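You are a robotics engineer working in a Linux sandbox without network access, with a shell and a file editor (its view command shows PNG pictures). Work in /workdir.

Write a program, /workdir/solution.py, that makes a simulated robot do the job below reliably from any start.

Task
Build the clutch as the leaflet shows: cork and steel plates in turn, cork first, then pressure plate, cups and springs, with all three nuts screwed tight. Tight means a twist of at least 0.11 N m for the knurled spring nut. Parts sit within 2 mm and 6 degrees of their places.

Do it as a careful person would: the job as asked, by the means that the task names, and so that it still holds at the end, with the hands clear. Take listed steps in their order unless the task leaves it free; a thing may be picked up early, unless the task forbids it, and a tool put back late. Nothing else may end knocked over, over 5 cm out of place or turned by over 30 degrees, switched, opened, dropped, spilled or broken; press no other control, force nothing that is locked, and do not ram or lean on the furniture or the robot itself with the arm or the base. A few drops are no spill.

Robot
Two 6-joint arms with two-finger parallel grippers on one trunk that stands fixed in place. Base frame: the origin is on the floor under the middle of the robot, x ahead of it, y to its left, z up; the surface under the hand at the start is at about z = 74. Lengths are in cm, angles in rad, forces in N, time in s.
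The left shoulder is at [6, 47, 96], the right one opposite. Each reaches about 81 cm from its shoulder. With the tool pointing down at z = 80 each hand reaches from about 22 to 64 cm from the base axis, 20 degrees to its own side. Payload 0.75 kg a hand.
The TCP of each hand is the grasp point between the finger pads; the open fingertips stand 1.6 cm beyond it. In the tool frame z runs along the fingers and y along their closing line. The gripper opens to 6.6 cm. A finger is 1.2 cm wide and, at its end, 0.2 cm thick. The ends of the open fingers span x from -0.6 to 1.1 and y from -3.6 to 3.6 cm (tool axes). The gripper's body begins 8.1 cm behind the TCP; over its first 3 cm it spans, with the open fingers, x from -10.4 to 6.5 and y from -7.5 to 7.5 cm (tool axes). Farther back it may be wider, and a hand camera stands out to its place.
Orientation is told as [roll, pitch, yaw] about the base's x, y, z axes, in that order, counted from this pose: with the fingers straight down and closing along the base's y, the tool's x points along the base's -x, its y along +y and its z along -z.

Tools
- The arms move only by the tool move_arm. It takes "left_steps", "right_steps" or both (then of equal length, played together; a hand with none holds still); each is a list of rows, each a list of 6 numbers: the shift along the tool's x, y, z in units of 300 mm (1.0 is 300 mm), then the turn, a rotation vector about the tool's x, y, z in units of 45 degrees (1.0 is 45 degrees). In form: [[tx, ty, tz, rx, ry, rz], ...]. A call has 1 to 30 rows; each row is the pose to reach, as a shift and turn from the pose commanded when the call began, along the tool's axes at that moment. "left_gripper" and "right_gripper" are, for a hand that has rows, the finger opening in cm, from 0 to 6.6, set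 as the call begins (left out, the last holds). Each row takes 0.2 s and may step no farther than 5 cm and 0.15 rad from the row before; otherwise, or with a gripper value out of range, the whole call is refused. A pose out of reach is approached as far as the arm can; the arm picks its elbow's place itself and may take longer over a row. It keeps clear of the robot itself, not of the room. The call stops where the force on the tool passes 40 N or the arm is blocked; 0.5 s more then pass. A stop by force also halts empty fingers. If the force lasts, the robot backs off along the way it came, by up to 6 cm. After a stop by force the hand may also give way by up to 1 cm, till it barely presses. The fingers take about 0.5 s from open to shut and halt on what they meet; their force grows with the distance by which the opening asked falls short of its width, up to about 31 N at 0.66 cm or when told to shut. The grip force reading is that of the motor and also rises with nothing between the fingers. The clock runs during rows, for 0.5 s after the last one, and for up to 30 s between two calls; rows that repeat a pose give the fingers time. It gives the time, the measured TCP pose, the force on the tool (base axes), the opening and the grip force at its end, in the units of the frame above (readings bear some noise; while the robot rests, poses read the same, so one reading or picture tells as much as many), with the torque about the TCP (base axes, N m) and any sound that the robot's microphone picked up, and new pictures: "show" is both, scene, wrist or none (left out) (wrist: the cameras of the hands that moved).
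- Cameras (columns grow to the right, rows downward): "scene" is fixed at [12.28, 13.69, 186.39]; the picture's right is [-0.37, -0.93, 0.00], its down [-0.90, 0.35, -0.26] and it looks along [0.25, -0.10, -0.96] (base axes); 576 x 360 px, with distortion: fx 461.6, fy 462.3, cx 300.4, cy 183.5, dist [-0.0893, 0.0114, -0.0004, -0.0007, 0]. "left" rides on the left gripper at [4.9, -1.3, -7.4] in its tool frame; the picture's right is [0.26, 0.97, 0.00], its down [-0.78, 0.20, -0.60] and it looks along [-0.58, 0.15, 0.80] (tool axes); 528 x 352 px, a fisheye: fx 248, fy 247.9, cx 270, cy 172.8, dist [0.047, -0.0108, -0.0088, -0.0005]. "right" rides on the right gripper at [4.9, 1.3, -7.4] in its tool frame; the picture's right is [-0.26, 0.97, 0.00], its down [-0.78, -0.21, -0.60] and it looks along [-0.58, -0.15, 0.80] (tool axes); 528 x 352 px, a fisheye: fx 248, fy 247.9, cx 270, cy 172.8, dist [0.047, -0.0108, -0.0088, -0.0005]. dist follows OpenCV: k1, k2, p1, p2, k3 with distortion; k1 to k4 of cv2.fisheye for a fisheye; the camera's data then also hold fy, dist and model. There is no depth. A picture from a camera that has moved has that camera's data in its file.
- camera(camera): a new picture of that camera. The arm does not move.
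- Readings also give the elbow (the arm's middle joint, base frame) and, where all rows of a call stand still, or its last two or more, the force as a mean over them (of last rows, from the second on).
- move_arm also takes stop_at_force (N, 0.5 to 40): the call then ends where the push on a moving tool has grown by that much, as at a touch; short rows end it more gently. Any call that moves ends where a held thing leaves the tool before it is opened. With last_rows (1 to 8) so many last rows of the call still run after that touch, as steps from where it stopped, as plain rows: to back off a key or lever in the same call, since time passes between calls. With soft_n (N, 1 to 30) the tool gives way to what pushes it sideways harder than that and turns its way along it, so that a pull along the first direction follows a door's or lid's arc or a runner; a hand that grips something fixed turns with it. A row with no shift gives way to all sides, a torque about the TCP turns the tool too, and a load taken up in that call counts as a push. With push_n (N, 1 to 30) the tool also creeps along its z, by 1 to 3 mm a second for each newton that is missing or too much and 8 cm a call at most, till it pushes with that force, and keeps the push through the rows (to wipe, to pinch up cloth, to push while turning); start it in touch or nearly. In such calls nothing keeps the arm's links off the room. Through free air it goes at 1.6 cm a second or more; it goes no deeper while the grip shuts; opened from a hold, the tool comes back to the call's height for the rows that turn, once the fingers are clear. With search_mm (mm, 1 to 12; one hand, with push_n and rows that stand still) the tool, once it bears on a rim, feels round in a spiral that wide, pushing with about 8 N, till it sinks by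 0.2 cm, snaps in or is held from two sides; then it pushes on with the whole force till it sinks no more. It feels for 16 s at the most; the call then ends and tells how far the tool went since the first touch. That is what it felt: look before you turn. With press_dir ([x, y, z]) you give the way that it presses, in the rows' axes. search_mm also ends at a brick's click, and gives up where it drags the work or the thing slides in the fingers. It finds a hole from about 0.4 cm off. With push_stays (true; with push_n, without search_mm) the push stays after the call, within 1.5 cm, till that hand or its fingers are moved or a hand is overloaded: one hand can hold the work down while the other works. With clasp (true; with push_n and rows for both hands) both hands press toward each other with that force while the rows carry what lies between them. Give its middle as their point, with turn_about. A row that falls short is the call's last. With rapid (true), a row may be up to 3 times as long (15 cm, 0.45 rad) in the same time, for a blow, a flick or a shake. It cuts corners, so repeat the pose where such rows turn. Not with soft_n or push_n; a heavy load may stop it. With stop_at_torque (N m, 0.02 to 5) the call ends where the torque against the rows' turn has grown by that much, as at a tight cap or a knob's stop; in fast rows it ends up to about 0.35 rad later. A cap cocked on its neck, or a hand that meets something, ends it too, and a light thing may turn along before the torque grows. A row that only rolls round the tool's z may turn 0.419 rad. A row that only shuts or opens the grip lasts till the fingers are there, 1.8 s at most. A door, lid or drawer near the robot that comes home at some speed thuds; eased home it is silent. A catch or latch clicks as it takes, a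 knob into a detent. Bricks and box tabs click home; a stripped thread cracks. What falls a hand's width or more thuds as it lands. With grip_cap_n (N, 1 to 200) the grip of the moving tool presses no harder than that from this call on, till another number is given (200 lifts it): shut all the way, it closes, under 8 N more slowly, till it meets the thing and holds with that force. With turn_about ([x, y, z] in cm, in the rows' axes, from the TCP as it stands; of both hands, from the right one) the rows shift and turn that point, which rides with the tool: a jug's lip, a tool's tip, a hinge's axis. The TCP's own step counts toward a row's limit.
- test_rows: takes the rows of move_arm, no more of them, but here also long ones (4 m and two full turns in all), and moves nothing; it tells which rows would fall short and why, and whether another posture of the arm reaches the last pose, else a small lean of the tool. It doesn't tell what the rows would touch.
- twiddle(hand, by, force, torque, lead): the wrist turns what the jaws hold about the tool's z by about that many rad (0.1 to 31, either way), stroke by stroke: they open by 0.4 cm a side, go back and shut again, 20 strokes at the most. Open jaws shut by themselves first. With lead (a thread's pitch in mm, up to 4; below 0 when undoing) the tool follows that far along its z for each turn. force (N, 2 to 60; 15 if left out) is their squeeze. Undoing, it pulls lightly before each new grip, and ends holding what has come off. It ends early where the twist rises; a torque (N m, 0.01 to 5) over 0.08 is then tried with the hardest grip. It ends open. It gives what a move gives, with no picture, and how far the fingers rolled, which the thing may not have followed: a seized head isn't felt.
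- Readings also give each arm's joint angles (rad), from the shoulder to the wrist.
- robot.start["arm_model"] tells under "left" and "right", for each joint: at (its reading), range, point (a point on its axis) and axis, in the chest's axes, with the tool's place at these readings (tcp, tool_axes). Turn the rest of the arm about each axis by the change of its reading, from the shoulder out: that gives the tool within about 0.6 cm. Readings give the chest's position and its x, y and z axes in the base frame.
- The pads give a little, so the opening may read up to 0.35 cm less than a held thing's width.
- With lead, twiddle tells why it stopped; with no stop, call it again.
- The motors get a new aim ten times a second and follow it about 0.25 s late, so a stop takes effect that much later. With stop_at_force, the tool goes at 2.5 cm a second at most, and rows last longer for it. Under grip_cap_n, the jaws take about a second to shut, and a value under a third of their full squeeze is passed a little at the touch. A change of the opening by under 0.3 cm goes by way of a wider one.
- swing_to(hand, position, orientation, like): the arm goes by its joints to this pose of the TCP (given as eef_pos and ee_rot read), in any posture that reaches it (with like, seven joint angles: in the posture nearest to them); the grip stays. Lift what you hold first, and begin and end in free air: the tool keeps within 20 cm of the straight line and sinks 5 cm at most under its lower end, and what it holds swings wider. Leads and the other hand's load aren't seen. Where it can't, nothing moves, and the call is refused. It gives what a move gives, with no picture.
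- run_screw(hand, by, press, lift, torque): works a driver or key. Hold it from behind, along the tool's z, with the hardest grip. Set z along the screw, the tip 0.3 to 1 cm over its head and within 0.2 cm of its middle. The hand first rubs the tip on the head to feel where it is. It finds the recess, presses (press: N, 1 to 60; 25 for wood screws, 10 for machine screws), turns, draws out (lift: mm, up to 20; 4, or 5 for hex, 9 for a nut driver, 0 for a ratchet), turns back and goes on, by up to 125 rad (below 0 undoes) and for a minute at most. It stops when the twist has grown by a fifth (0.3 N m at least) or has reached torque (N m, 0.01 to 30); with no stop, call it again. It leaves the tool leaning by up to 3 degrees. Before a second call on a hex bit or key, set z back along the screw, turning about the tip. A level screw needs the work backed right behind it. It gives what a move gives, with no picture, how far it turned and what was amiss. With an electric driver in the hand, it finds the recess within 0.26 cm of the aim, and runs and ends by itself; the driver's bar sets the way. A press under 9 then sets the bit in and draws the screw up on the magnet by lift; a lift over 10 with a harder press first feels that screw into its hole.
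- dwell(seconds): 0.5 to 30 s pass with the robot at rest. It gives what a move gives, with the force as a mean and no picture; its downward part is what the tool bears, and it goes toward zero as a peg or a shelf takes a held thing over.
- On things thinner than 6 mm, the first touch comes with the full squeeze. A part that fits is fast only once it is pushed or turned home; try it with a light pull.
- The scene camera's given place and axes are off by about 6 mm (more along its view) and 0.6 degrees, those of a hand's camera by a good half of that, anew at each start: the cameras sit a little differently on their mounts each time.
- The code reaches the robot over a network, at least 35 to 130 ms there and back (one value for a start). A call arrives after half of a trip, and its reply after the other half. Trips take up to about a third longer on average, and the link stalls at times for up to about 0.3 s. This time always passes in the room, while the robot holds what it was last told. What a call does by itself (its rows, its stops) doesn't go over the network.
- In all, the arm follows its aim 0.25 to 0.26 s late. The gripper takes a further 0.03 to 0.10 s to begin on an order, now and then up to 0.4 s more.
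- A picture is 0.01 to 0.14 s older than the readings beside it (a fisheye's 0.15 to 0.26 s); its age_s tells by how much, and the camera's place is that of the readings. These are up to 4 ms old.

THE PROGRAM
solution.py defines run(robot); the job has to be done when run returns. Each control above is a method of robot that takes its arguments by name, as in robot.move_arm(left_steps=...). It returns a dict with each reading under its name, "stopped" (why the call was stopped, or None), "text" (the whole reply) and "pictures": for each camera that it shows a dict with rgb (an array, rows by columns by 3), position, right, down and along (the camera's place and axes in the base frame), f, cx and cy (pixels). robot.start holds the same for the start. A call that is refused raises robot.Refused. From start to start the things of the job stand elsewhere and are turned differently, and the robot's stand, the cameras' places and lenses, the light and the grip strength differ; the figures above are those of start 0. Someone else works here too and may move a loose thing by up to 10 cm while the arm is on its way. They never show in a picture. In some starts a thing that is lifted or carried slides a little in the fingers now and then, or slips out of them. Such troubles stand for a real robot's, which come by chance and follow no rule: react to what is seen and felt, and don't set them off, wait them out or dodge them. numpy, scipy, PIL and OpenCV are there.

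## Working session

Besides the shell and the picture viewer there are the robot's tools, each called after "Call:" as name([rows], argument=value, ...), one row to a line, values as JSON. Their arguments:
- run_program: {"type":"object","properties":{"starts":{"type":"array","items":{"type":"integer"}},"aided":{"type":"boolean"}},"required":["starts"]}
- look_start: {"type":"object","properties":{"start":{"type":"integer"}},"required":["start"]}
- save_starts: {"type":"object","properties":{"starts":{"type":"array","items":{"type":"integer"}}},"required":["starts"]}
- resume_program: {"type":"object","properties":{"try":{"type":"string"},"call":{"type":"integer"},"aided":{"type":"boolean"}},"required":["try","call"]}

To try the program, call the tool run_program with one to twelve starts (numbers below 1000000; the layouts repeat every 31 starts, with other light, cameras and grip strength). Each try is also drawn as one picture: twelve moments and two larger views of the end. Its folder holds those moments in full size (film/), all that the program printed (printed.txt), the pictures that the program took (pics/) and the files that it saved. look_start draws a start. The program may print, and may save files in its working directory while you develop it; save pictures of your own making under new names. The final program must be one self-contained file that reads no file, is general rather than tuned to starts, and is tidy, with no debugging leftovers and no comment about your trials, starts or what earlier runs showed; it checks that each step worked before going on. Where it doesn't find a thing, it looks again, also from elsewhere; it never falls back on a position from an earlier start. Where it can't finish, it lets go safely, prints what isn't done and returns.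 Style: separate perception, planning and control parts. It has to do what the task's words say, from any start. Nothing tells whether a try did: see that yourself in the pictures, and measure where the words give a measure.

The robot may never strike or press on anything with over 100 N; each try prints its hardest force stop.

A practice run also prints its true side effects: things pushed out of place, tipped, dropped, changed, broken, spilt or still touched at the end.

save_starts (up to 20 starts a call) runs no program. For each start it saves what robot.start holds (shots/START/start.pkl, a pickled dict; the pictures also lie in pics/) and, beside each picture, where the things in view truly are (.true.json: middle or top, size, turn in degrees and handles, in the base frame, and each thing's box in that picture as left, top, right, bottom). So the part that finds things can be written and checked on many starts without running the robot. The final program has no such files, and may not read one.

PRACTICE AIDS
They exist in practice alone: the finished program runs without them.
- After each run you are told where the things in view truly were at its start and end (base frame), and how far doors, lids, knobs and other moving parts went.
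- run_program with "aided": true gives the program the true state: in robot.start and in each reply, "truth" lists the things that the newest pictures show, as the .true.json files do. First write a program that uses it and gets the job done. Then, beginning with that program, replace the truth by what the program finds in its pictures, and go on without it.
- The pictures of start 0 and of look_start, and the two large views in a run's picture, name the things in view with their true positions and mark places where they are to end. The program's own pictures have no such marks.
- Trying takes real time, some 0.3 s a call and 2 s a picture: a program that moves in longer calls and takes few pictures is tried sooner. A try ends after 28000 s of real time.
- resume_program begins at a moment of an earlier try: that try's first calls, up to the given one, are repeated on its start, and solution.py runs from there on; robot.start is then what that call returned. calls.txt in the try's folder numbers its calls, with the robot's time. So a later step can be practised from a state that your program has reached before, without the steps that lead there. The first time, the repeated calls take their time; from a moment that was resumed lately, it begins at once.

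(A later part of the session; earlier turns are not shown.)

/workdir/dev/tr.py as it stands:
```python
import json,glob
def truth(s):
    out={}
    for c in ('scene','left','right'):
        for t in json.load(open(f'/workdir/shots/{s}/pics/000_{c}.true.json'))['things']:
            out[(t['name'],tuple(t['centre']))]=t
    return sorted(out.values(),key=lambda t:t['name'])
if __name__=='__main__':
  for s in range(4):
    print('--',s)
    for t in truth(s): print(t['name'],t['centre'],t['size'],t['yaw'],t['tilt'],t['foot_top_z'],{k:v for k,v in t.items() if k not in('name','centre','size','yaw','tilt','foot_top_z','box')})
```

```bash
cd /workdir; cat src/c_vision.py; cat exp/f2.py exp/modes.py; cat dev/harness.py; cat dev/ed.py
```

```text
# --------------------------------------------------------------------------
# Perception: pictures, and fitting shapes to them
# --------------------------------------------------------------------------

Fit = namedtuple("Fit", "pose information support count")
WIDE_SPREADS = (8, 6, 5, 4, 3, 2, 1.5, 1, 0.8)


class Picture:
    """One picture of a hand's fisheye camera, taken from the pose `camera`."""

    def __init__(self, data, camera):
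        self.camera = camera
        self.focal = np.array([data["f"], data["fy"]], np.float32)
        self.centre = np.array([data["cx"], data["cy"]], np.float32)
        self.lens = [float(k) for k in data["dist"]]
        self.colour = cv2.GaussianBlur(data["rgb"].astype(np.float32), (0, 0), 0.5)
        self.slope_x = cv2.Scharr(self.colour, -1, 1, 0, scale=1 / 32)
        self.slope_y = cv2.Scharr(self.colour, -1, 0, 1, scale=1 / 32)
        lit = (data["rgb"].max(axis=2) > 12).astype(np.uint8)
        rim = cv2.convexHull(cv2.findNonZero(cv2.erode(lit, np.ones((3, 3), np.uint8))))
        self.free = cv2.fillConvexPoly(np.zeros_like(lit), rim, 1)
        self.free = cv2.erode(self.free, np.ones((5, 5), np.uint8), borderValue=0)
        grain = np.linalg.norm(self.slope_x, axis=2)[self.free > 0]
        self.faint = max(3.0, 3.0 * np.percentile(grain, 40))
        self.directions = {}

    def distorted(self, angle):
        square, k = angle * angle, self.lens
        return 1 + square * (k[0] + square * (k[1] + square * (k[2] + square * k[3])))

    def pixels(self, points):
        """Pixels of points given in the camera's frame."""
        radius = np.hypot(points[..., 0], points[..., 1]) + 1e-9
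        angle = np.minimum(np.arctan2(radius, points[..., 2]), 1.35)
        return points[..., :2] * (angle * self.distorted(angle) / radius)[..., None] * self.focal + self.centre

    def project(self, points):
        """Pixels of points given in the base frame."""
        return self.pixels(apply(inverse(self.camera), points))

    def rays(self, pixels):
        """Directions of pixels in the base frame."""
        flat = (np.asarray(pixels, float) - self.centre) / self.focal
        radius = np.linalg.norm(flat, axis=-1) + 1e-9
        angle = radius
        for _ in range(6):
            angle = radius / self.distorted(np.minimum(angle, 1.35))
        rays = np.concatenate([flat * (np.sin(angle) / radius)[..., None], np.cos(angle)[..., None]], -1)
        return rays @ self.camera[:3, :3].T

    def on_level(self, pixels, height):
        """Where pixels lie if they show something at this height."""
        rays = self.rays(pixels)
        length = (height - self.camera[2, 3]) / np.minimum(rays[..., 2], -1e-3)
        return self.camera[:3, 3] + rays * length[..., None]

    def eye_in(self, frame):
        return apply(inverse(frame), self.camera[:3, 3])

    def hide(self, hull, margin=3):
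        """Leaves out what a convex body, given by its corners in the base frame, covers."""
        share = np.linspace(0, 1, 4)[:, None, None, None]
        points = hull[None, :, None] * share + hull[None, None, :] * (1 - share)
        outline = cv2.convexHull(np.round(self.project(points.reshape(-1, 3))).astype(np.int32))
        cv2.fillConvexPoly(self.free, outline, 0)
        cv2.polylines(self.free, [outline], True, 0, 2 * margin)

    def shows(self, pixels):
        return sample(self.free, pixels, cv2.INTER_NEAREST) > 0

    def edge_directions(self, blur):
        if blur not in self.directions:
            self.directions[blur] = edge_directions(self.slope_x, self.slope_y, self.free, self.faint, blur)
        return self.directions[blur]


class LevelView:
    """A patch of a picture laid out on a level plane: rows run along x, columns along y."""

    def __init__(self, picture, centre, reach, pitch):
        count = int(reach / pitch)
        steps = np.arange(-count, count + 1, dtype=np.float32) * pitch
        self.points = np.stack(np.broadcast_arrays(
            centre[0] + steps[:, None], centre[1] + steps[None, :], np.float32(centre[2])), -1).astype(np.float32)
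        pixels = picture.project(self.points)
        self.pitch, self.faint = pitch, picture.faint
        self.free = picture.shows(pixels).astype(np.float32)
        sight = picture.camera[:3, 3] - self.points
        distance = np.linalg.norm(sight, axis=2)
        self.clear = (self.free > 0) & (distance < 48) & (sight[..., 2] > 0.55 * distance)
        shrink = pitch * picture.focal[0] / np.linalg.norm(picture.camera[:3, 3] - centre)
        self.colour = sample(cv2.GaussianBlur(picture.colour, (0, 0), 0.3 * shrink + 0.1), pixels)

    def matches(self, outline, yaws, blur, count):
        """The poses at which a flat line drawing best matches the picture's edges."""
        field = edge_directions(cv2.Scharr(self.colour, -1, 0, 1, scale=1 / 32),
                                cv2.Scharr(self.colour, -1, 1, 0, scale=1 / 32),
                                self.free, self.faint, blur / self.pitch)
        layers = [np.ascontiguousarray(field[..., 0]), np.ascontiguousarray(field[..., 1]), self.free]
        scores = []
        for yaw in yaws:
            points, tangents = (rows @ rot_z(yaw).T for rows in outline)
            cells = np.round(points[:, :2] / self.pitch).astype(int)
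            half = np.abs(cells).max(axis=0)
            stencil = np.zeros((3, *(2 * half + 1)), np.float32)
            x, y = tangents[:, 0], tangents[:, 1]
            for layer, values in zip(stencil, (y * y - x * x, -2 * x * y, 1)):
                np.add.at(layer, tuple((cells + half).T), values)
            even, odd, shown = (cv2.filter2D(layer, -1, kernel, borderType=cv2.BORDER_CONSTANT)
                                for layer, kernel in zip(layers, stencil))
            scores.append((even + odd) / (shown + 0.4 * len(points)))
        best, which = np.max(scores, axis=0), np.argmax(scores, axis=0)
        return [(best[cell], flat_pose(*self.points[cell], yaws[which[cell]]))
                for cell in peaks_of(best, max(2.4 * blur, 0.7) / self.pitch, count)]

    def blobs(self, tints):
        """For each tint, how much each place is a small spot of it that stands out on all sides."""
        tones = tones_of(cv2.GaussianBlur(self.colour, (0, 0), 0.25 / self.pitch))
        contrast = np.inf
        for angle in np.arange(8) * np.pi / 8:
            shift = np.round(1.7 * heading(angle)[:2] / self.pitch).astype(int)
            sides = [np.linalg.norm(tones - np.roll(tones, side * shift, (0, 1)), axis=2) for side in (-1, 1)]
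            contrast = np.minimum(contrast, 0.7 * np.minimum(*sides) + 0.3 * np.maximum(*sides))
        return np.array([np.where(self.clear, contrast * likeness(tones, tint), np.nan) for tint in tints], np.float32)


def tones_of(colour):
    """Lightness, redness and yellowness; the last two do not change with the light's strength."""
    red, green, blue = np.moveaxis(np.log(colour + 15), -1, 0)
    return np.stack([0.5 * green, 1.5 * (red - green), green - blue], -1)


def likeness(tones, tint):
    """How well tones lie within a range of redness and yellowness."""
    excess = tones[..., 1:] - np.clip(tones[..., 1:], *np.float32(tint))
    return np.exp(-np.sum(excess ** 2, axis=-1) / (2 * 0.14 ** 2))


def peaks_of(scores, radius, count):
    """The cells of the highest local maxima."""
    peaks = np.argwhere(scores >= cv2.dilate(scores, disc(radius).astype(np.uint8)))
    return [tuple(cell) for cell in peaks[np.argsort(-scores[tuple(peaks.T)])][:count]]


def median_of(maps):
    """The median of some maps where they are not NaN, played down where few are."""
    ranked, count = np.sort(maps, axis=0), np.isfinite(maps).sum(axis=0)
    middle = np.take_along_axis(ranked, np.array([np.maximum(count - 1, 0) // 2, count // 2]), 0).mean(axis=0)
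    return np.nan_to_num(middle * count / (count + 0.5)).astype(np.float32)


def edge_directions(slope_x, slope_y, free, faint, blur):
    """Cosine and sine of twice the direction across the edges, weighted by their presence."""
    xx, yy, xy = (np.einsum("ijk,ijk->ij", a, b) for a, b in (
        (slope_x, slope_x), (slope_y, slope_y), (slope_x, slope_y)))
    weight = free / (xx + yy + np.float32(2 * faint ** 2))
    return cv2.GaussianBlur(np.dstack([(xx - yy) * weight, 2 * xy * weight]), (0, 0), blur)


def sample(image, pixels, method=cv2.INTER_LINEAR):
    grid = np.ascontiguousarray(pixels, np.float32)
    grid = grid.reshape(-1, 1, 2) if grid.ndim < 3 else grid.reshape(-1, *grid.shape[-2:])
    return cv2.remap(image, grid, None, method).reshape(pixels.shape[:-1] + image.shape[2:])


def disc(radius):
    steps = np.arange(-int(radius), int(radius) + 1)
    return (np.hypot(steps[:, None], steps) <= radius).astype(np.float32)


def edge_scores(picture, shape, poses, blur=1.5):
    """How well a shape's edges match the picture at each of some poses close to each other."""
    poses = np.asarray(poses)
    points, tangents, seen = shape.edges(picture.eye_in(poses[len(poses) // 2]))
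    keep = np.flatnonzero(seen)[::1 + seen.sum() // 260]
    points, tangents, scores = points[keep].astype(np.float32), tangents[keep].astype(np.float32), []
    for local in np.array_split((inverse(picture.camera) @ poses).astype(np.float32), 1 + len(poses) // 300):
        turns = local[:, :3, :3].transpose(0, 2, 1)
        places = points @ turns + local[:, None, :3, 3]
        pixels = picture.pixels(places)
        x, y = np.moveaxis(picture.pixels(places + 0.02 * tangents @ turns) - pixels, -1, 0)
        field = sample(picture.edge_directions(blur), pixels)
        match = (field[..., 0] * (y * y - x * x) - field[..., 1] * 2 * x * y) / (x * x + y * y + 1e-9)
        scores.append(match.sum(axis=1) / (picture.shows(pixels).sum(axis=1) + 0.25 * len(keep)))
    return np.concatenate(scores)


def slid(start, reach, spacing, yaws=(0.0,)):
    """Poses on a level grid round a pose, each turned about its own z by the yaws."""
    count = int(round(reach / spacing))
    shifts = np.arange(-count, count + 1) * spacing
    turned = np.array([start @ pose(rot_z(yaw)) for yaw in yaws])
    poses = np.tile(turned, (len(shifts), len(shifts), 1, 1, 1))
    poses[..., 0, 3] += shifts[:, None, None]
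    poses[..., 1, 3] += shifts[None, :, None]
    return poses.reshape(-1, 4, 4)


def edge_offsets(picture, place, points, tangents, spread):
    """Looks across each model edge for the picture's edges.

    Gives the offsets in pixels, their weights, how the offsets answer a step of the
    shape, and how well each point is borne out where it stands.
    """
    local = inverse(picture.camera) @ place
    places = apply(local, points)
    pixels = picture.pixels(places)
    motion = np.stack([(picture.pixels(places + 1e-3 * local[:3, k]) - pixels) / 1e-3 for k in range(3)], -1)
    along = unit(np.einsum("nij,nj->ni", motion, tangents))
    across = np.c_[along[:, 1], -along[:, 0]]
    pull = np.einsum("ni,nij->nj", across, motion)
    reach = 2.5 * spread + 1.5
    offsets = np.linspace(-reach, reach, 2 * int(min(reach / 0.5, max(12, reach))) + 1)
    probes = pixels[:, None] + offsets[None, :, None] * across[:, None]
    slope_x, slope_y = sample(picture.slope_x, probes), sample(picture.slope_y, probes)
    normal = np.linalg.norm(slope_x * across[:, :1, None] + slope_y * across[:, 1:, None], axis=2)
    skew = np.linalg.norm(slope_x * along[:, :1, None] + slope_y * along[:, 1:, None], axis=2)
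    before, here, after = normal[:, :-2], normal[:, 1:-1], normal[:, 2:]
    peak = (here > before) & (here >= after) & picture.shows(probes)[:, 1:-1]
    nudge = np.clip(0.5 * (after - before) / np.maximum(2 * here - before - after, 1e-6), -0.5, 0.5)
    found = offsets[1:-1] + nudge * (offsets[1] - offsets[0])
    strength = peak * np.maximum(here ** 2 - 3 * skew[:, 1:-1] ** 2, 0)
    strength /= strength + picture.faint ** 2 + 0.1 * strength.max(axis=1, keepdims=True)
    chance = strength * np.exp(-0.5 * (found / spread) ** 2)
    total = chance.sum(axis=1) + 1e-9
    mean = (chance * found).sum(axis=1) / total
    variance = (chance * found ** 2).sum(axis=1) / total - mean ** 2
    weight = total / (total + 0.25) / (variance + 0.15 + 0.1 * spread ** 2)
    borne = (strength * np.exp(-0.5 * (found / 0.7) ** 2)).max(axis=1)
    return mean, weight, np.c_[pull, np.cross(points, pull)], borne


def doubt(shift, rise, lean, spin):
    """Information matrix of a guessed pose from its spreads in cm and degrees."""
    return np.diag(1 / np.array([shift, shift, rise, lean * DEG, lean * DEG, spin * DEG]) ** 2)


def in_axes(information, rotation):
    """An information matrix for a frame whose axes are the columns of a rotation."""
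    both = np.kron(np.eye(2), rotation)
    return both.T @ information @ both


def fit_shape(picture, shape, guess, prior, spreads=(2.5, 2, 1.5, 1, 0.8, 0.7), start=None):
    """Draws a shape onto the picture's edges; `prior` tells how far the guess is trusted."""
    place = guess if start is None else start
    for spread in spreads:
        points, tangents, seen = shape.edges(picture.eye_in(place))
        seen = seen & picture.shows(picture.project(apply(place, points)))
        if seen.sum() < 8:
            return Fit(guess, np.zeros((6, 6)), 0.0, 0)
        for _ in range(2):
            offset, weight, answer, borne = edge_offsets(picture, place, points[seen], tangents[seen], spread)
            weighted = 0.15 * answer.T * weight
            information = weighted @ answer
            step = np.linalg.solve(information + prior, weighted @ offset + prior @ step_between(place, guess))
            place = place @ step_pose(step)
    return Fit(place, information, borne.mean(), int(seen.sum()))


def find_fingertips(picture, tool, gap):
    """Fits the fingertips near where the tool is thought to be."""
    shape, shifts = Fingertips(gap), np.arange(-0.8, 0.81, 0.1)
    poses = tool @ np.array([pose(None, shift) for shift in itertools.product(shifts, shifts, shifts[2::3])])
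    return fit_shape(picture, shape, tool, doubt(0.3, 0.3, 0.35, 0.35),
                     start=poses[np.argmax(edge_scores(picture, shape, poses, 2))])


def merit(fit):
    """How surely a fit shows its shape: well borne out along much of its edges."""
    return fit.support * fit.count / (fit.count + 25)


def find_tray(picture, tray, centre, reach):
    """Looks for a tray near a point on the table; the camera's pose may be far off."""
    view = LevelView(picture, centre + tray.top * UP, reach + tray.size, 0.4)
    matches = view.matches(tray.outline(), np.arange(-20, 21, 4) * DEG, 0.7, 2)
    return max((fit_shape(picture, tray, raised(place, -tray.top), doubt(2, 2, 4, 3), WIDE_SPREADS)
                for _, place in matches), key=merit)


def find_leaflet(picture, leaflet, guess):
    poses = slid(guess, 16, 1.0, np.arange(-16, 17, 4) * DEG)
    best = np.argsort(-edge_scores(picture, leaflet, poses, 4))[:40:8]
    return max((fit_shape(picture, leaflet, poses[k], doubt(2, 0.3, 0.5, 3), WIDE_SPREADS) for k in best), key=merit)


def turned_fit(picture, shape, guess, prior):
    """Fits a round shape whose centre is about known but not its turn."""
    period = 2 * np.pi / shape.symmetry
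    poses = slid(guess, 0.2, 0.2, np.arange(-period / 2, period / 2, 3 * DEG))
    start = poses[np.argmax(edge_scores(picture, shape, poses, 1.0))]
    return fit_shape(picture, shape, start, prior)


def find_plates(picture, shape, centre, reach, count, prior):
    """Fits of a kind of plate that lies about level with a point and within reach of it."""
    view = LevelView(picture, centre, reach + 6, 0.16)
    return [turned_fit(picture, shape, place, prior)
            for score, place in view.matches(shape.outline(), [0.0], 0.16, count) if score > 0.12]


def nearby_fit(picture, shape, guess, prior, reach=0.6):
    """Fits a shape that lies close to a guess."""
    poses = slid(guess, reach, 0.15, (-2 * DEG, 0, 2 * DEG))
    return fit_shape(picture, shape, guess, prior, start=poses[np.argmax(edge_scores(picture, shape, poses))])


def filling(picture, shape, place):
    """How much a small part's outline is filled with its tint, and how much the tint lies just outside it."""
    steps = np.arange(-2.6, 2.61, 0.2)
    sight = unit(place[:3, 3] - picture.camera[:3, 3])
    across = unit(np.cross(sight, picture.camera[:3, 0]))
    plane = (place[:3, 3] + steps[:, None, None] * across + steps[:, None] * np.cross(sight, across)).reshape(-1, 3)
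    rays = plane[:, None] + steps[4:-4:2, None] * unit(plane - picture.camera[:3, 3])[:, None]
    depth = cylinder_distance(apply(inverse(place), rays), shape.radius, shape.bottom, shape.top).min(axis=1)
    pixels = picture.project(plane)
    like, shown = likeness(tones_of(sample(picture.colour, pixels)), shape.tint), picture.shows(pixels)
    return [np.sum(like[zone & shown]) / (np.sum(zone & shown) + 1) for zone in (
        depth < -0.05, (depth > 0.15) & (depth < 0.5))]


def all_round(picture, shape, place):
    """How well the weakest third of a small part's outline is borne out."""
    points, tangents, seen = shape.edges(picture.eye_in(place))
    pixels = picture.project(apply(place, points))
    seen = seen & picture.shows(pixels)
    if seen.sum() < 15:
        return 0.0
    x, y = (pixels[seen] - picture.project(place[:3, 3])).T
    share = np.exp(5 * np.cos(np.arctan2(y, x)[:, None] - np.arange(12) * np.pi / 6) - 5)
    sectors = edge_offsets(picture, place, points[seen], tangents[seen], 0.8)[3] @ share / (share.sum(axis=0) + 0.5)
    return np.sort(sectors[share.sum(axis=0) > 1])[:4].mean()


def step_across(picture, place, radius, height):
    """How much the lightness of a round body changes across a circle on it."""
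    x, y, _ = picture.eye_in(place)
    arcs = [arc(radius, height + shift, 16, np.arctan2(y, x) - 1.1, np.arctan2(y, x) + 1.1)[0] for shift in (-0.17, 0.17)]
    below, above = (tones_of(sample(picture.colour, picture.project(apply(place, points))))[:, 0] for points in arcs)
    return np.abs(above - below).mean()


def is_lying(place):
    return abs(place[2, 2]) < 0.7


def best_slid(picture, shape, guess, reach, spacing):
    """The score and the pose of the best match of a shape within reach of a guess."""
    poses = slid(guess, reach, spacing)
    scores = edge_scores(picture, shape, poses, 1.2)
    return scores.max(), poses[np.argmax(scores)]


def resting_fit(picture, shape, start):
    """Fits a small part that rests about as given."""
    prior = in_axes(doubt(0.4, 0.12, 0.5, 6 if is_lying(start) else 0.5), start[:3, :3])
    return fit_shape(picture, shape, start, prior, (1.5, 1, 0.8, 0.7))


def is_there(picture, shape, fit):
    """Whether a fit truly shows a part."""
    if isinstance(shape, Plate):
        return merit(fit) > 0.4
    note('   there', shape.name, '%.2f %.2f %.2f' % (fit.support, all_round(picture, shape, fit.pose), filling(picture, shape, fit.pose)[0]))
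    return (filling(picture, shape, fit.pose)[0] > 0.55
            and all_round(picture, shape, fit.pose) > (0.23 if isinstance(shape, Cup) else 0.1))


def find_sleeve(picture, shape, feet):
    """Fits a small part that stands or lies in any way near one of some points."""
    def worth(fit):
        inside, outside = filling(picture, shape, fit.pose)
        return (0.5 * fit.support + 0.5 * all_round(picture, shape, fit.pose) + 0.3 * (inside - outside)
                + 0.04 * fit.pose[2, 2])

    starts = [best_slid(picture, shape, shifted(rest, foot), 1.8, 0.15) for foot in feet for rest in shape.rests()]
    starts.sort(key=lambda start: -start[0] - (not is_lying(start[1])))
    fit = max((resting_fit(picture, shape, start) for _, start in starts[:8 + 2 * len(feet)]), key=worth)
    if isinstance(shape, Nut) and is_lying(fit.pose):
        steps = [step_across(picture, fit.pose, shape.collar, side * shape.shoulder) for side in (1, -1)]
        fit = resting_fit(picture, shape, fit.pose @ pose(rot_x(np.pi * np.argmax(steps))))
    return fit


def find_basket(picture, basket, centre, reach):
    """Looks for the basket near a point on the table: first for its blue base, then for its wall."""
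    view = LevelView(picture, centre + basket.base_top * UP, reach + 8, 0.4)
    blue = view.free * (view.colour[..., 2] > 1.2 * view.colour[..., 0] + 4)
    around = cv2.filter2D(blue, -1, disc(9.5 / view.pitch), borderType=cv2.BORDER_CONSTANT)
    base = view.points[around >= 0.9 * around.max()].mean(axis=0)
    view = LevelView(picture, np.array([*base[:2], TABLE + basket.wall_top]), 11, 0.16)
    fits = [turned_fit(picture, basket, raised(place, -basket.wall_top), doubt(0.6, 0.5, 1, 3))
            for _, place in view.matches(basket.outline(), [0.0], 0.16, 3)]
    best = max(fits, key=merit)
    return max((fit_shape(picture, basket, best.pose @ pose(rot_z(k * np.pi / 3)), doubt(0.6, 0.5, 1, 3))
                for k in range(6)), key=merit)


import resource
START=int(os.getcwd().split('_start')[-1]) if '_start' in os.getcwd() else 0
exec(open('/workdir/exp/modes.py').read())
class TimeUp(Exception): pass
def probe(job,robot):
    arm=job.worker.arms['left'];now=arm.linkage.forward(arm.joints)
    for y,z,yaw,lean in [(10,77,0,0),(10,77,np.pi/2,0),(10,77,-1.8,0),(-10,77,-.5,0),(-10,79,-.4,.6),(10,79,0,.6),(10,85,0,.6),(30,77,0,0),(30,77,-np.pi/2,0),(10,90,0,0),(10,77,-2.8,0)]:
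        rows=[step_between(now,pose(pointing(yaw,lean,yaw),(x,y,z))) for x in range(36,6,-1)]
        try: r=robot.test_rows(left_steps=[list(np.r_[s[:3]/30,s[3:]/(np.pi/4)]) for s in rows]);note('PROBE',y,z,yaw,lean,r['text'][:700].replace('\n',' | '))
        except Exception as e: note('PROBE',y,z,yaw,lean,repr(e))
def run(robot):
    t=time.time();robot=logged(robot);mode=MODES.get(START,'')
    send=Arm.send
    def timed(s,*a,**k):
        if time.time()-t>LIMIT: raise TimeUp
        return send(s,*a,**k)
    Arm.send=timed
    if 'nohook' in mode: Fitter.hook=lambda s,t:None
    job=Job(robot)
    try:
        try:
            if 'rings' in mode: job.open_seats=job.open_seats[:8]
            job.persist(job.surveyor.take_stock)
            note('STOCK',[(s.name,job.scene.missing(s)) for s in (CorkPlate,SteelPlate,PressurePlate,Cup,Spring,Nut) if job.scene.missing(s)])
            if 'drag' in mode: job.persist(job.worker.drag_basket,np.array([-3.5,0,0]))
            if 'small' in mode:
                job.scene.basket.shape.mounted+=[Thing(s.shape,s.pose) for s in job.open_seats[:7]];del job.open_seats[:7]
                _m=Scene.missing;Scene.missing=lambda s,sh:0 if sh.name in('cork plate','steel plate') else _m(s,sh)
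            while job.open_seats:
                note('SEAT',job.open_seats[0].shape.name,'sim %.0f real %.0f'%(robot.last['time'],time.time()-t));job.fill(job.open_seats[0])
        except Impasse as e: print('Cannot go on:',e);note('IMPASSE',e)
        job.finish()
        if 'probe' in mode: probe(job,robot.r)
    except TimeUp: print('time up')
    finally: note('END sim %.0f real %.0f cpu %.0f rss %.0f'%(robot.last['time'],time.time()-t,time.process_time(),resource.getrusage(0).ru_maxrss/1e3))
LIMIT=2700
MODES={11:"rings nohook probe",24:"rings",10:"rings",9:"rings",0:"rings",7:"small",5:"small",17:"small drag",4:"small",30:"small",21:"small"}


# ---- development harness ----
import pickle, time, os, sys, types, glob
np.set_printoptions(suppress=True, linewidth=200, precision=2)
class Logged:
    def __init__(s, robot, n=0):
        s.r = robot; s.Refused = robot.Refused; s.start = robot.start; s.n = n; s.last = robot.start; s.truth = robot.start.get('truth', [])
        s.f = open('log.pkl', 'wb'); pickle.dump(('start', {}, robot.start), s.f); s.f.flush()
    def __getattr__(s, name):
        if name.startswith('_'): raise AttributeError(name)
        def call(**kw):
            s.n += 1
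            try: r = getattr(s.r, name)(**kw)
            except s.Refused as e:
                pickle.dump((name, kw, str(e)), s.f); s.f.flush(); raise
            pickle.dump((name, kw, r), s.f); s.f.flush(); s.last = r
            if r.get('pictures'): s.truth = r.get('truth', [])
            if r.get('stopped'): note('STOPPED', r['stopped'][:150])
            odd = [l for l in r['text'].split('\n') if not l.startswith(('time', 'left_', 'right_', 'chest', 'pictures', 'stopped', 'left joints allow', 'right joints allow'))]
            if odd: note('TEXT', ' | '.join(odd)[:400])
            return r
        return call
_notes = open('notes.txt', 'w', buffering=1)
_robot = []
def note(*a): print('[%d]' % (_robot[0].n if _robot else 0), *a, file=_notes)
def logged(robot, n=0):
    _robot[:] = [Logged(robot, n)]; return _robot[0]
def _module():
    m = types.ModuleType(__name__); m.__dict__.update(globals()); sys.modules[__name__] = m
class _P(pickle.Pickler):
    def persistent_id(s, o): return 'robot' if isinstance(o, Logged) else None
class _U(pickle.Unpickler):
    def persistent_load(s, i): return _robot[0]
    def find_class(s, m, n): return globals()[n] if m == __name__ or m == 'solution' else super().find_class(m, n)
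def checkpoint(state, tag=''):
    _module()
    with open('state_%d.pkl' % _robot[0].n, 'wb') as f: _P(f).dump((_robot[0].last['time'], state))
    note('checkpoint', tag)
def restore(robot):
    """the newest checkpoint whose time is that of robot.start"""
    start = os.getcwd().split('_start')[-1]
    for p in sorted(glob.glob('/workdir/runs/*_start%s/state_*.pkl' % start), key=os.path.getmtime)[::-1]:
        if p.startswith(os.getcwd()): continue
        logged(robot, int(p.split('_')[-1][:-4])) if not _robot else None
        with open(p, 'rb') as f: t, state = _U(f).load()
        if abs(t - robot.start['time']) < .3:
            _robot[0].n = int(p.split('_')[-1][:-4]); note('restored', p); return state
    raise RuntimeError('no checkpoint at %s' % robot.start['time'])
def tell(T): return '%s yaw %.1f lean %.1f' % (T[:3, 3].round(2), yaw_of(T) / DEG, lean_of(T) / DEG)
def in_tool(a, b): return np.r_[b[:3, 3] - a[:3, 3], turn_vector(b[:3, :3] @ a[:3, :3].T) / DEG]
def true_near(shape, T):
    c = [t for t in _robot[0].truth if t['name'].endswith(shape.name)]
    if not c: return ''
    t = min(c, key=lambda t: np.linalg.norm(t['centre'] - T[:3, 3])); return 'TRUE', t['centre'], t['yaw'], t['tilt']
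def sub(f,a,b):
    f='/workdir/src/'+f; s=open(f).read(); assert s.count(a)==1,(f,a,s.count(a)); open(f,'w').write(s.replace(a,b))
def between(f,a,b,new):
    f='/workdir/src/'+f; s=open(f).read(); assert s.count(a)==1,(f,a,s.count(a)); i=s.index(a); j=s.index(b,i) if b else len(s); open(f,'w').write(s[:i]+new+s[j:])
```

```bash
cd /workdir; sed -n 1,150p src/a_geometry.py; cat dev/p1.py; cat build.sh
```

```text
import itertools
from collections import namedtuple
from contextlib import suppress

import cv2
import numpy as np
from scipy.spatial.transform import Rotation

cv2.setNumThreads(1)

TABLE = 74.0
UP = np.array([0.0, 0.0, 1.0])
DOWNWARD = np.diag([-1.0, 1.0, -1.0])
DEG = np.pi / 180
SIDES = {"left": 1, "right": -1}


class Setback(Exception):
    """A step did not work out, and can be tried again."""


class Slip(Setback):
    """What the fingers held has left them."""


class Impasse(Exception):
    """The job cannot go on."""


def first(option):
    return option[0]


# --------------------------------------------------------------------------
# Geometry: poses are 4 x 4 matrices, lengths are in cm
# --------------------------------------------------------------------------

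def turn(vector):
    return cv2.Rodrigues(np.asarray(vector, float))[0]


def turn_vector(rotation):
    return Rotation.from_matrix(rotation).as_rotvec()


def rot_x(angle):
    c, s = np.cos(angle), np.sin(angle)
    return np.array([[1, 0, 0], [0, c, -s], [0, s, c]])


def rot_y(angle):
    c, s = np.cos(angle), np.sin(angle)
    return np.array([[c, 0, s], [0, 1, 0], [-s, 0, c]])


def rot_z(angle):
    c, s = np.cos(angle), np.sin(angle)
    return np.array([[c, -s, 0], [s, c, 0], [0, 0, 1]])


def pose(rotation=None, place=(0, 0, 0)):
    matrix = np.eye(4)
    if rotation is not None:
        matrix[:3, :3] = rotation
    matrix[:3, 3] = place
    return matrix


def flat_pose(x, y, z, yaw=0.0):
    return pose(rot_z(yaw), (x, y, z))


def inverse(matrix):
    return pose(matrix[:3, :3].T, -matrix[:3, :3].T @ matrix[:3, 3])


def apply(matrix, points):
    return np.asarray(points) @ matrix[:3, :3].T + matrix[:3, 3]


def step_pose(step):
    """The pose of a shift and a rotation vector."""
    return pose(turn(step[3:]), step[:3])


def step_between(start, end):
    """Shift and rotation vector from one pose to another, in the first one's axes."""
    change = inverse(start) @ end
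    return np.r_[change[:3, 3], turn_vector(change[:3, :3])]


def blend(start, end, share):
    return start @ step_pose(share * step_between(start, end))


def shifted(matrix, shift):
    return pose(matrix[:3, :3], matrix[:3, 3] + shift)


def raised(matrix, height):
    return shifted(matrix, height * UP)


def rolled(tool, pivot, angle):
    """A pose turned about a line along its z through a point of its own frame."""
    return tool @ pose(rot_z(angle), pivot - rot_z(angle) @ pivot)


def swivelled(tool, pivot, angle):
    """A pose turned clockwise about the vertical through a point of its own frame."""
    centre = apply(tool, pivot)
    return pose(rot_z(-angle), centre - rot_z(-angle) @ centre) @ tool


def yaw_of(matrix):
    return np.arctan2(matrix[1, 0] - matrix[0, 1], matrix[0, 0] + matrix[1, 1])


def lean_of(matrix):
    """Angle between a pose's z axis and the vertical."""
    return np.arccos(np.clip(matrix[2, 2], -1, 1))


def wrap(angle, period=2 * np.pi):
    return (angle + period / 2) % period - period / 2


def unit(vector):
    return vector / (np.linalg.norm(vector, axis=-1, keepdims=True) + 1e-12)


def apart(a, b):
    """Horizontal distance between two poses."""
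    return np.hypot(*(a[:2, 3] - b[:2, 3]))


def heading(angle):
    return np.array([np.cos(angle), np.sin(angle), 0.0])


def box_distance(points, low, high):
    """Signed distance from points to an axis-aligned box."""
    excess = np.maximum(np.asarray(low) - points, points - np.asarray(high))
    return np.linalg.norm(np.maximum(excess, 0), axis=-1) + np.minimum(excess.max(-1), 0)


def cylinder_distance(points, radius, low, high):
    """Signed distance from points to a cylinder about the z axis."""
    across = np.hypot(points[..., 0], points[..., 1]) - radius
    along = np.maximum(low - points[..., 2], points[..., 2] - high)
from lib import *
from tr import truth
import time
def scene_of(s):
    S=pickle.load(open('/workdir/shots/%d/start.pkl'%s,'rb'));sc=Scene(S);T=truth(s);cal=sc.calibration
    for h in SIDES:
        assert sc.spot_tray(Shot(h,cal.linkage[h].joints(read_tool(S,h)),S[h+'_finger_gap'],S['pictures'][h]))
    C=np.array([t['centre'] for t in T if t['name']=='cork plate']).mean(0);tl=sc.trays['left'].pose
    d=np.r_[C[:2]-tl[:2,3],0]
    for t in sc.trays.values(): t.pose=shifted(t.pose,d)
    for h in SIDES: cal.errors[h][:9]*=0
    sc.leaflet=Thing(Leaflet(),sc.middle()@flat_pose(18.5,0,0))
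    for t in T:
        if 'basket' in t['name']: sc.basket=Thing(Basket(),flat_pose(*t['centre'][:2],TABLE,t['yaw']*DEG));continue
        sh=KIND[t['name']]();z=t['foot_top_z']
        if isinstance(sh,Plate): P=flat_pose(*t['centre'][:2],(z[0]+sh.thick if t['tilt']<3 else t['centre'][2]-.4),(t['yaw']+{CorkPlate:0,SteelPlate:30,PressurePlate:-30}[type(sh)])*DEG)
        elif t['tilt']>45: P=flat_pose(*t['centre'][:2],sc.support(np.array(t['centre'])),t['yaw']*DEG)@sh.rests()[2]
        else: P=flat_pose(*t['centre'])
        sc.parts.append(Thing(sh,P))
    sc.basket_home=sc.basket.pose[:3,3]
    return sc
def sim(s):
    sc=scene_of(s);pl=Planner(sc,Space(sc));out=[];t0=time.process_time()
    for seat in seats(Basket()):
        o=''
        if isinstance(seat.shape,Plate) and os.environ.get('SMALL'):
            sc.parts.remove(of_kind(sc.parts,seat.shape)[0]) if of_kind(sc.parts,seat.shape) else 0;sc.basket.shape.mounted.append(Thing(seat.shape,seat.pose));continue
        for k in range(6):
            known=of_kind(sc.parts,seat.shape)
            if not known: break
            free=[p for p in known if not sc.lying_on(p)]
            if not free:
                lid=sc.lying_on(known[0])[0];m=pl.aside(lid);o+='A(%.1f)'%m.cost
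                if m.hand is None: sc.parts.remove(known[0]);break
                lid.pose=m.place;continue
            plan,part=min([(pl.to_seat(p,seat),p) for p in free],key=lambda o:o[0].cost)
            if plan.move.hand is None and 'D' not in o:
                d=pl.making_room(part)
                if d is not None:
                    h,T=pl.stud_grip(d);o+='D%s%s%.0f'%(d[:2].round(1),h[0],180-lean_of(T)/DEG);sc.basket.pose=shifted(sc.basket.pose,d);continue
            if plan.move.hand is None: o+='NONE%s'%part.pose[:3,3].round(0);sc.parts.remove(part);break
            o+='%s%s%.0f:%.1f'%('~' if is_lying(part.pose) else '',plan.move.hand[0],plan.move.hold.lean/DEG,plan.cost)
            if plan.last: sc.parts.remove(part);break
            o+='>' if plan.move.place[2,3]>76.4 or isinstance(seat.shape,Sleeve) else '_>';part.pose=plan.move.place
        sc.basket.shape.mounted.append(Thing(seat.shape,seat.pose))
        if isinstance(seat.shape,Nut):
            h=pl.nut_hand(seat);o+=' [%s %.0f/%.0f %.1f]'%(h[0],180-lean_of(pl.nut_grip(h,seat))/DEG,180-lean_of(pl.nut_grip(h,seat,.65))/DEG,pl.nut_stroke(h,seat))
        out.append(seat.shape.name.split()[0 if isinstance(seat.shape,Plate) else -1][:2]+' '+o)
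    print(s,sc.basket.pose[:2,3],'cpu %.0f'%(time.process_time()-t0),' | '.join(out),flush=True)
if __name__=='__main__':
    for s in sys.argv[1:]: sim(int(s))
#!/bin/bash
# build.sh            -> final solution.py ;  build.sh exp.py -> solution.py with harness + experiment
cd /workdir
if [ -z "$1" ]; then cat src/*.py > solution.py; else (echo "import os;os.environ['OPENBLAS_NUM_THREADS']='1'"; cat src/*.py dev/harness.py "$@") > solution.py; fi
python3 -m py_compile solution.py && wc -l solution.py
```

```bash
cd /workdir; grep -n "haul\|STOPPED\|SETBACK" runs/023_start17/notes.txt | head -50; cat dev/t1.py
```

```text
45:[44] haul 0.00 [0. 0. 0. 0. 0. 0.] [0. 0. 0. 0. 0. 0.] [-0.6, -0.2, -0.3] 0.52
46:[45] haul 0.12 [ 0.13 -0.   -0.12  0.01 -0.01  0.01] [ 0.01 -0.02  0.03  0.01  0.   -0.01] [18.5, 14.3, -5.9] 0.52
47:[46] haul 0.66 [ 0.72  0.02 -0.55  0.01 -0.01  0.01] [ 0.02 -0.01  0.01  0.    0.02 -0.  ] [19.3, 14.8, -4.4] 0.52
48:[47] haul 0.92 [ 0.95  0.07 -0.76  0.01  0.    0.01] [ 0.04 -0.01  0.02  0.01  0.02 -0.  ] [19.8, 11.9, -6.2] 0.52
49:[48] haul 1.27 [ 1.21  0.25 -0.96  0.01  0.    0.01] [ 0.05 -0.01  0.02 -0.    0.01  0.  ] [20.2, 8.5, -4.1] 0.52
50:[49] haul 1.40 [ 1.3   0.3  -1.05  0.01  0.    0.01] [ 0.07 -0.01  0.02  0.    0.    0.  ] [22.0, 8.0, -5.2] 0.52
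51:[50] haul 1.65 [ 1.42  0.5  -1.16  0.01 -0.    0.01] [ 0.09 -0.01  0.02  0.01  0.01 -0.  ] [17.2, 2.7, -2.6] 0.52
52:[51] haul 1.83 [ 1.47  0.68 -1.21  0.01 -0.    0.01] [ 0.11 -0.01  0.02  0.01  0.01  0.  ] [18.7, -0.3, -3.7] 0.52
53:[52] haul 2.07 [ 1.59  0.87 -1.3   0.01 -0.    0.01] [ 0.12 -0.    0.02  0.02  0.01 -0.  ] [22.0, 0.1, -3.2] 0.52
54:[53] STOPPED stopped in row 4 (right hand): the arm was blocked; the commanded pose is now the measured one
57:[54] SETBACK stopped in row 4 (right hand): the arm was blocked; the commanded pose is now the measured one
67:[60] haul 0.00 [0. 0. 0. 0. 0. 0.] [0. 0. 0. 0. 0. 0.] [-1.9, 0.8, -0.3] 0.57
69:[61] haul 0.13 [ 0.16 -0.03 -0.15  0.01 -0.02  0.01] [ 0.01 -0.01  0.01 -0.    0.02  0.  ] [16.5, 13.6, -6.6] 0.57
71:[62] haul 0.61 [ 0.62  0.01 -0.58  0.01 -0.    0.01] [ 0.02 -0.01  0.01  0.01  0.02 -0.01] [18.9, 12.2, -6.8] 0.57
73:[63] haul 0.93 [ 0.91  0.09 -0.81  0.01 -0.    0.01] [ 0.04 -0.01  0.01  0.01  0.02 -0.01] [19.0, 11.1, -5.9] 0.57
75:[64] haul 0.98 [ 0.95  0.11 -0.85  0.01 -0.    0.01] [ 0.05 -0.01  0.02  0.01  0.02 -0.01] [21.1, 9.9, -6.2] 0.57
77:[65] haul 1.16 [ 1.08  0.17 -1.    0.01 -0.01  0.02] [ 0.07 -0.01  0.01  0.02  0.03 -0.02] [22.0, 8.7, -5.3] 0.57
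79:[66] haul 1.30 [ 1.16  0.29 -1.02  0.01 -0.    0.01] [ 0.09 -0.    0.01  0.02  0.02 -0.01] [17.0, 1.9, 0.6] 0.57
81:[67] haul 1.54 [ 1.26  0.47 -1.15  0.01  0.    0.01] [ 0.11 -0.    0.02  0.02  0.02 -0.01] [22.3, 4.1, 0.1] 0.57
83:[68] haul 1.82 [ 1.43  0.67 -1.25  0.01 -0.    0.01] [ 0.13  0.    0.01  0.02  0.02 -0.01] [20.0, -1.6, 1.0] 0.57
84:[69] STOPPED stopped in row 4 (right hand): the arm was blocked; the commanded pose is now the measured one
87:[70] SETBACK stopped in row 4 (right hand): the arm was blocked; the commanded pose is now the measured one
99:[77] haul 0.00 [0. 0. 0. 0. 0. 0.] [0. 0. 0. 0. 0. 0.] [-1.3, -0.6, 0.7] 0.58
101:[78] haul 0.07 [ 0.06  0.03 -0.02  0.01 -0.03  0.  ] [ 0.01 -0.01  0.02  0.    0.02  0.  ] [16.8, 13.9, -4.3] 0.58
103:[79] haul 0.59 [ 0.72  0.   -0.45  0.01 -0.01  0.01] [ 0.02 -0.01  0.    0.01  0.03 -0.  ] [19.2, 13.4, -1.6] 0.58
104:[80] STOPPED stopped in row 5 (right hand): the held thing left the tool; the commanded pose is now the measured one
107:[81] SETBACK a part slipped out of the fingers
111:[83] SETBACK the basket is not where it was
125:[92] haul 0.00 [0. 0. 0. 0. 0. 0.] [0. 0. 0. 0. 0. 0.] [2.4, 1.1, -0.1] 0.54
127:[93] haul 0.08 [ 0.07  0.03 -0.04  0.   -0.02  0.01] [ 0.01 -0.01  0.02 -0.    0.02  0.  ] [17.8, 14.4, -5.6] 0.55
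129:[94] haul 0.58 [ 0.72  0.02 -0.36  0.01 -0.01  0.01] [ 0.02 -0.01  0.01  0.    0.03  0.  ] [17.9, 11.1, -8.1] 0.54
131:[95] haul 0.87 [ 1.07  0.04 -0.54  0.01  0.    0.02] [ 0.04 -0.01  0.01  0.01  0.02 -0.  ] [17.7, 8.8, -7.3] 0.54
133:[96] haul 1.06 [ 1.26  0.1  -0.6   0.01  0.    0.01] [ 0.05 -0.01  0.01  0.01  0.02  0.  ] [17.9, 5.9, -6.1] 0.54
135:[97] haul 1.16 [ 1.34  0.16 -0.66  0.01  0.    0.02] [ 0.07 -0.01  0.02  0.02  0.01 -0.  ] [18.7, 4.4, -6.7] 0.55
137:[98] haul 1.26 [ 1.39  0.23 -0.7   0.01 -0.    0.01] [ 0.09 -0.01  0.02  0.02  0.01 -0.  ] [18.0, 1.4, -4.9] 0.55
139:[99] haul 1.42 [ 1.48  0.34 -0.75  0.01 -0.    0.02] [ 0.11 -0.    0.01  0.03  0.02 -0.  ] [22.1, 0.3, 0.0] 0.55
140:[100] STOPPED stopped in row 5 (right hand): the arm was blocked; the commanded pose is now the measured one
143:[101] SETBACK stopped in row 5 (right hand): the arm was blocked; the commanded pose is now the measured one
155:[108] haul 0.00 [0. 0. 0. 0. 0. 0.] [0. 0. 0. 0. 0. 0.] [-2.1, -1.9, 0.0] 0.55
157:[109] haul 0.07 [ 0.07 -0.01 -0.1   0.01 -0.02  0.01] [ 0.01 -0.01  0.01  0.    0.02 -0.  ] [17.6, 14.2, -5.6] 0.55
159:[110] haul 0.54 [ 0.63 -0.   -0.41  0.01 -0.01  0.01] [ 0.02 -0.01  0.01  0.01  0.03 -0.  ] [15.5, 10.3, -3.7] 0.55
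161:[111] haul 0.92 [ 1.06  0.05 -0.6   0.01  0.    0.01] [ 0.04 -0.    0.01  0.01  0.03 -0.  ] [20.1, 11.8, -4.6] 0.55
163:[112] haul 0.97 [ 1.09  0.06 -0.64  0.01 -0.    0.01] [ 0.06 -0.01  0.01  0.02  0.02 -0.  ] [18.9, 9.4, -6.4] 0.55
165:[113] haul 1.05 [ 1.16  0.1  -0.67  0.01 -0.    0.02] [ 0.07 -0.    0.02  0.02  0.02 -0.  ] [20.0, 5.0, -4.1] 0.55
167:[114] haul 1.18 [ 1.27  0.18 -0.69  0.01 -0.    0.02] [ 0.09 -0.    0.02  0.02  0.02 -0.  ] [21.9, 4.2, 0.5] 0.55
169:[115] haul 1.33 [ 1.36  0.29 -0.77  0.01 -0.    0.02] [ 0.11 -0.    0.02  0.03  0.02 -0.  ] [22.0, 2.1, 0.2] 0.55
170:[116] STOPPED stopped in row 6 (right hand): the arm was blocked; the commanded pose is now the measured one
173:[117] SETBACK stopped in row 6 (right hand): the arm was blocked; the commanded pose is now the measured one
185:[124] haul 0.00 [0. 0. 0. 0. 0. 0.] [0. 0. 0. 0. 0. 0.] [4.4, 4.2, 1.6] 0.55
187:[125] haul 0.12 [ 0.11  0.04 -0.08  0.01 -0.03 -0.  ] [ 0.01 -0.    0.01  0.    0.02  0.01] [17.3, 15.8, -7.2] 0.55
import pickle,sys,numpy as np
p=sys.argv[1];a,b=int(sys.argv[2]),int(sys.argv[3]);nm=sys.argv[4]
f=open('/workdir/runs/'+p+'/log.pkl','rb');n=0
while n<=b:
    name,kw,r=pickle.load(f)
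    if n>=a and isinstance(r,dict):
        h='left' if 'left_steps' in kw else 'right'
        P=np.array(r[h+'_eef_pos'])
        t=sorted([t for t in r.get('truth') or [] if nm in t['name']],key=lambda t:np.linalg.norm(np.array(t['centre'])-P))[:1]
        print(n,h[0],len(kw.get(h+'_steps',[])),r[h+'_eef_pos'],r[h+'_ee_rot'],'gap',r[h+'_finger_gap'],'F',r[h+'_contact_force'],[(x['centre'],x['yaw'],x['tilt']) for x in t],(r['stopped'] or '')[:60])
    n+=1
```

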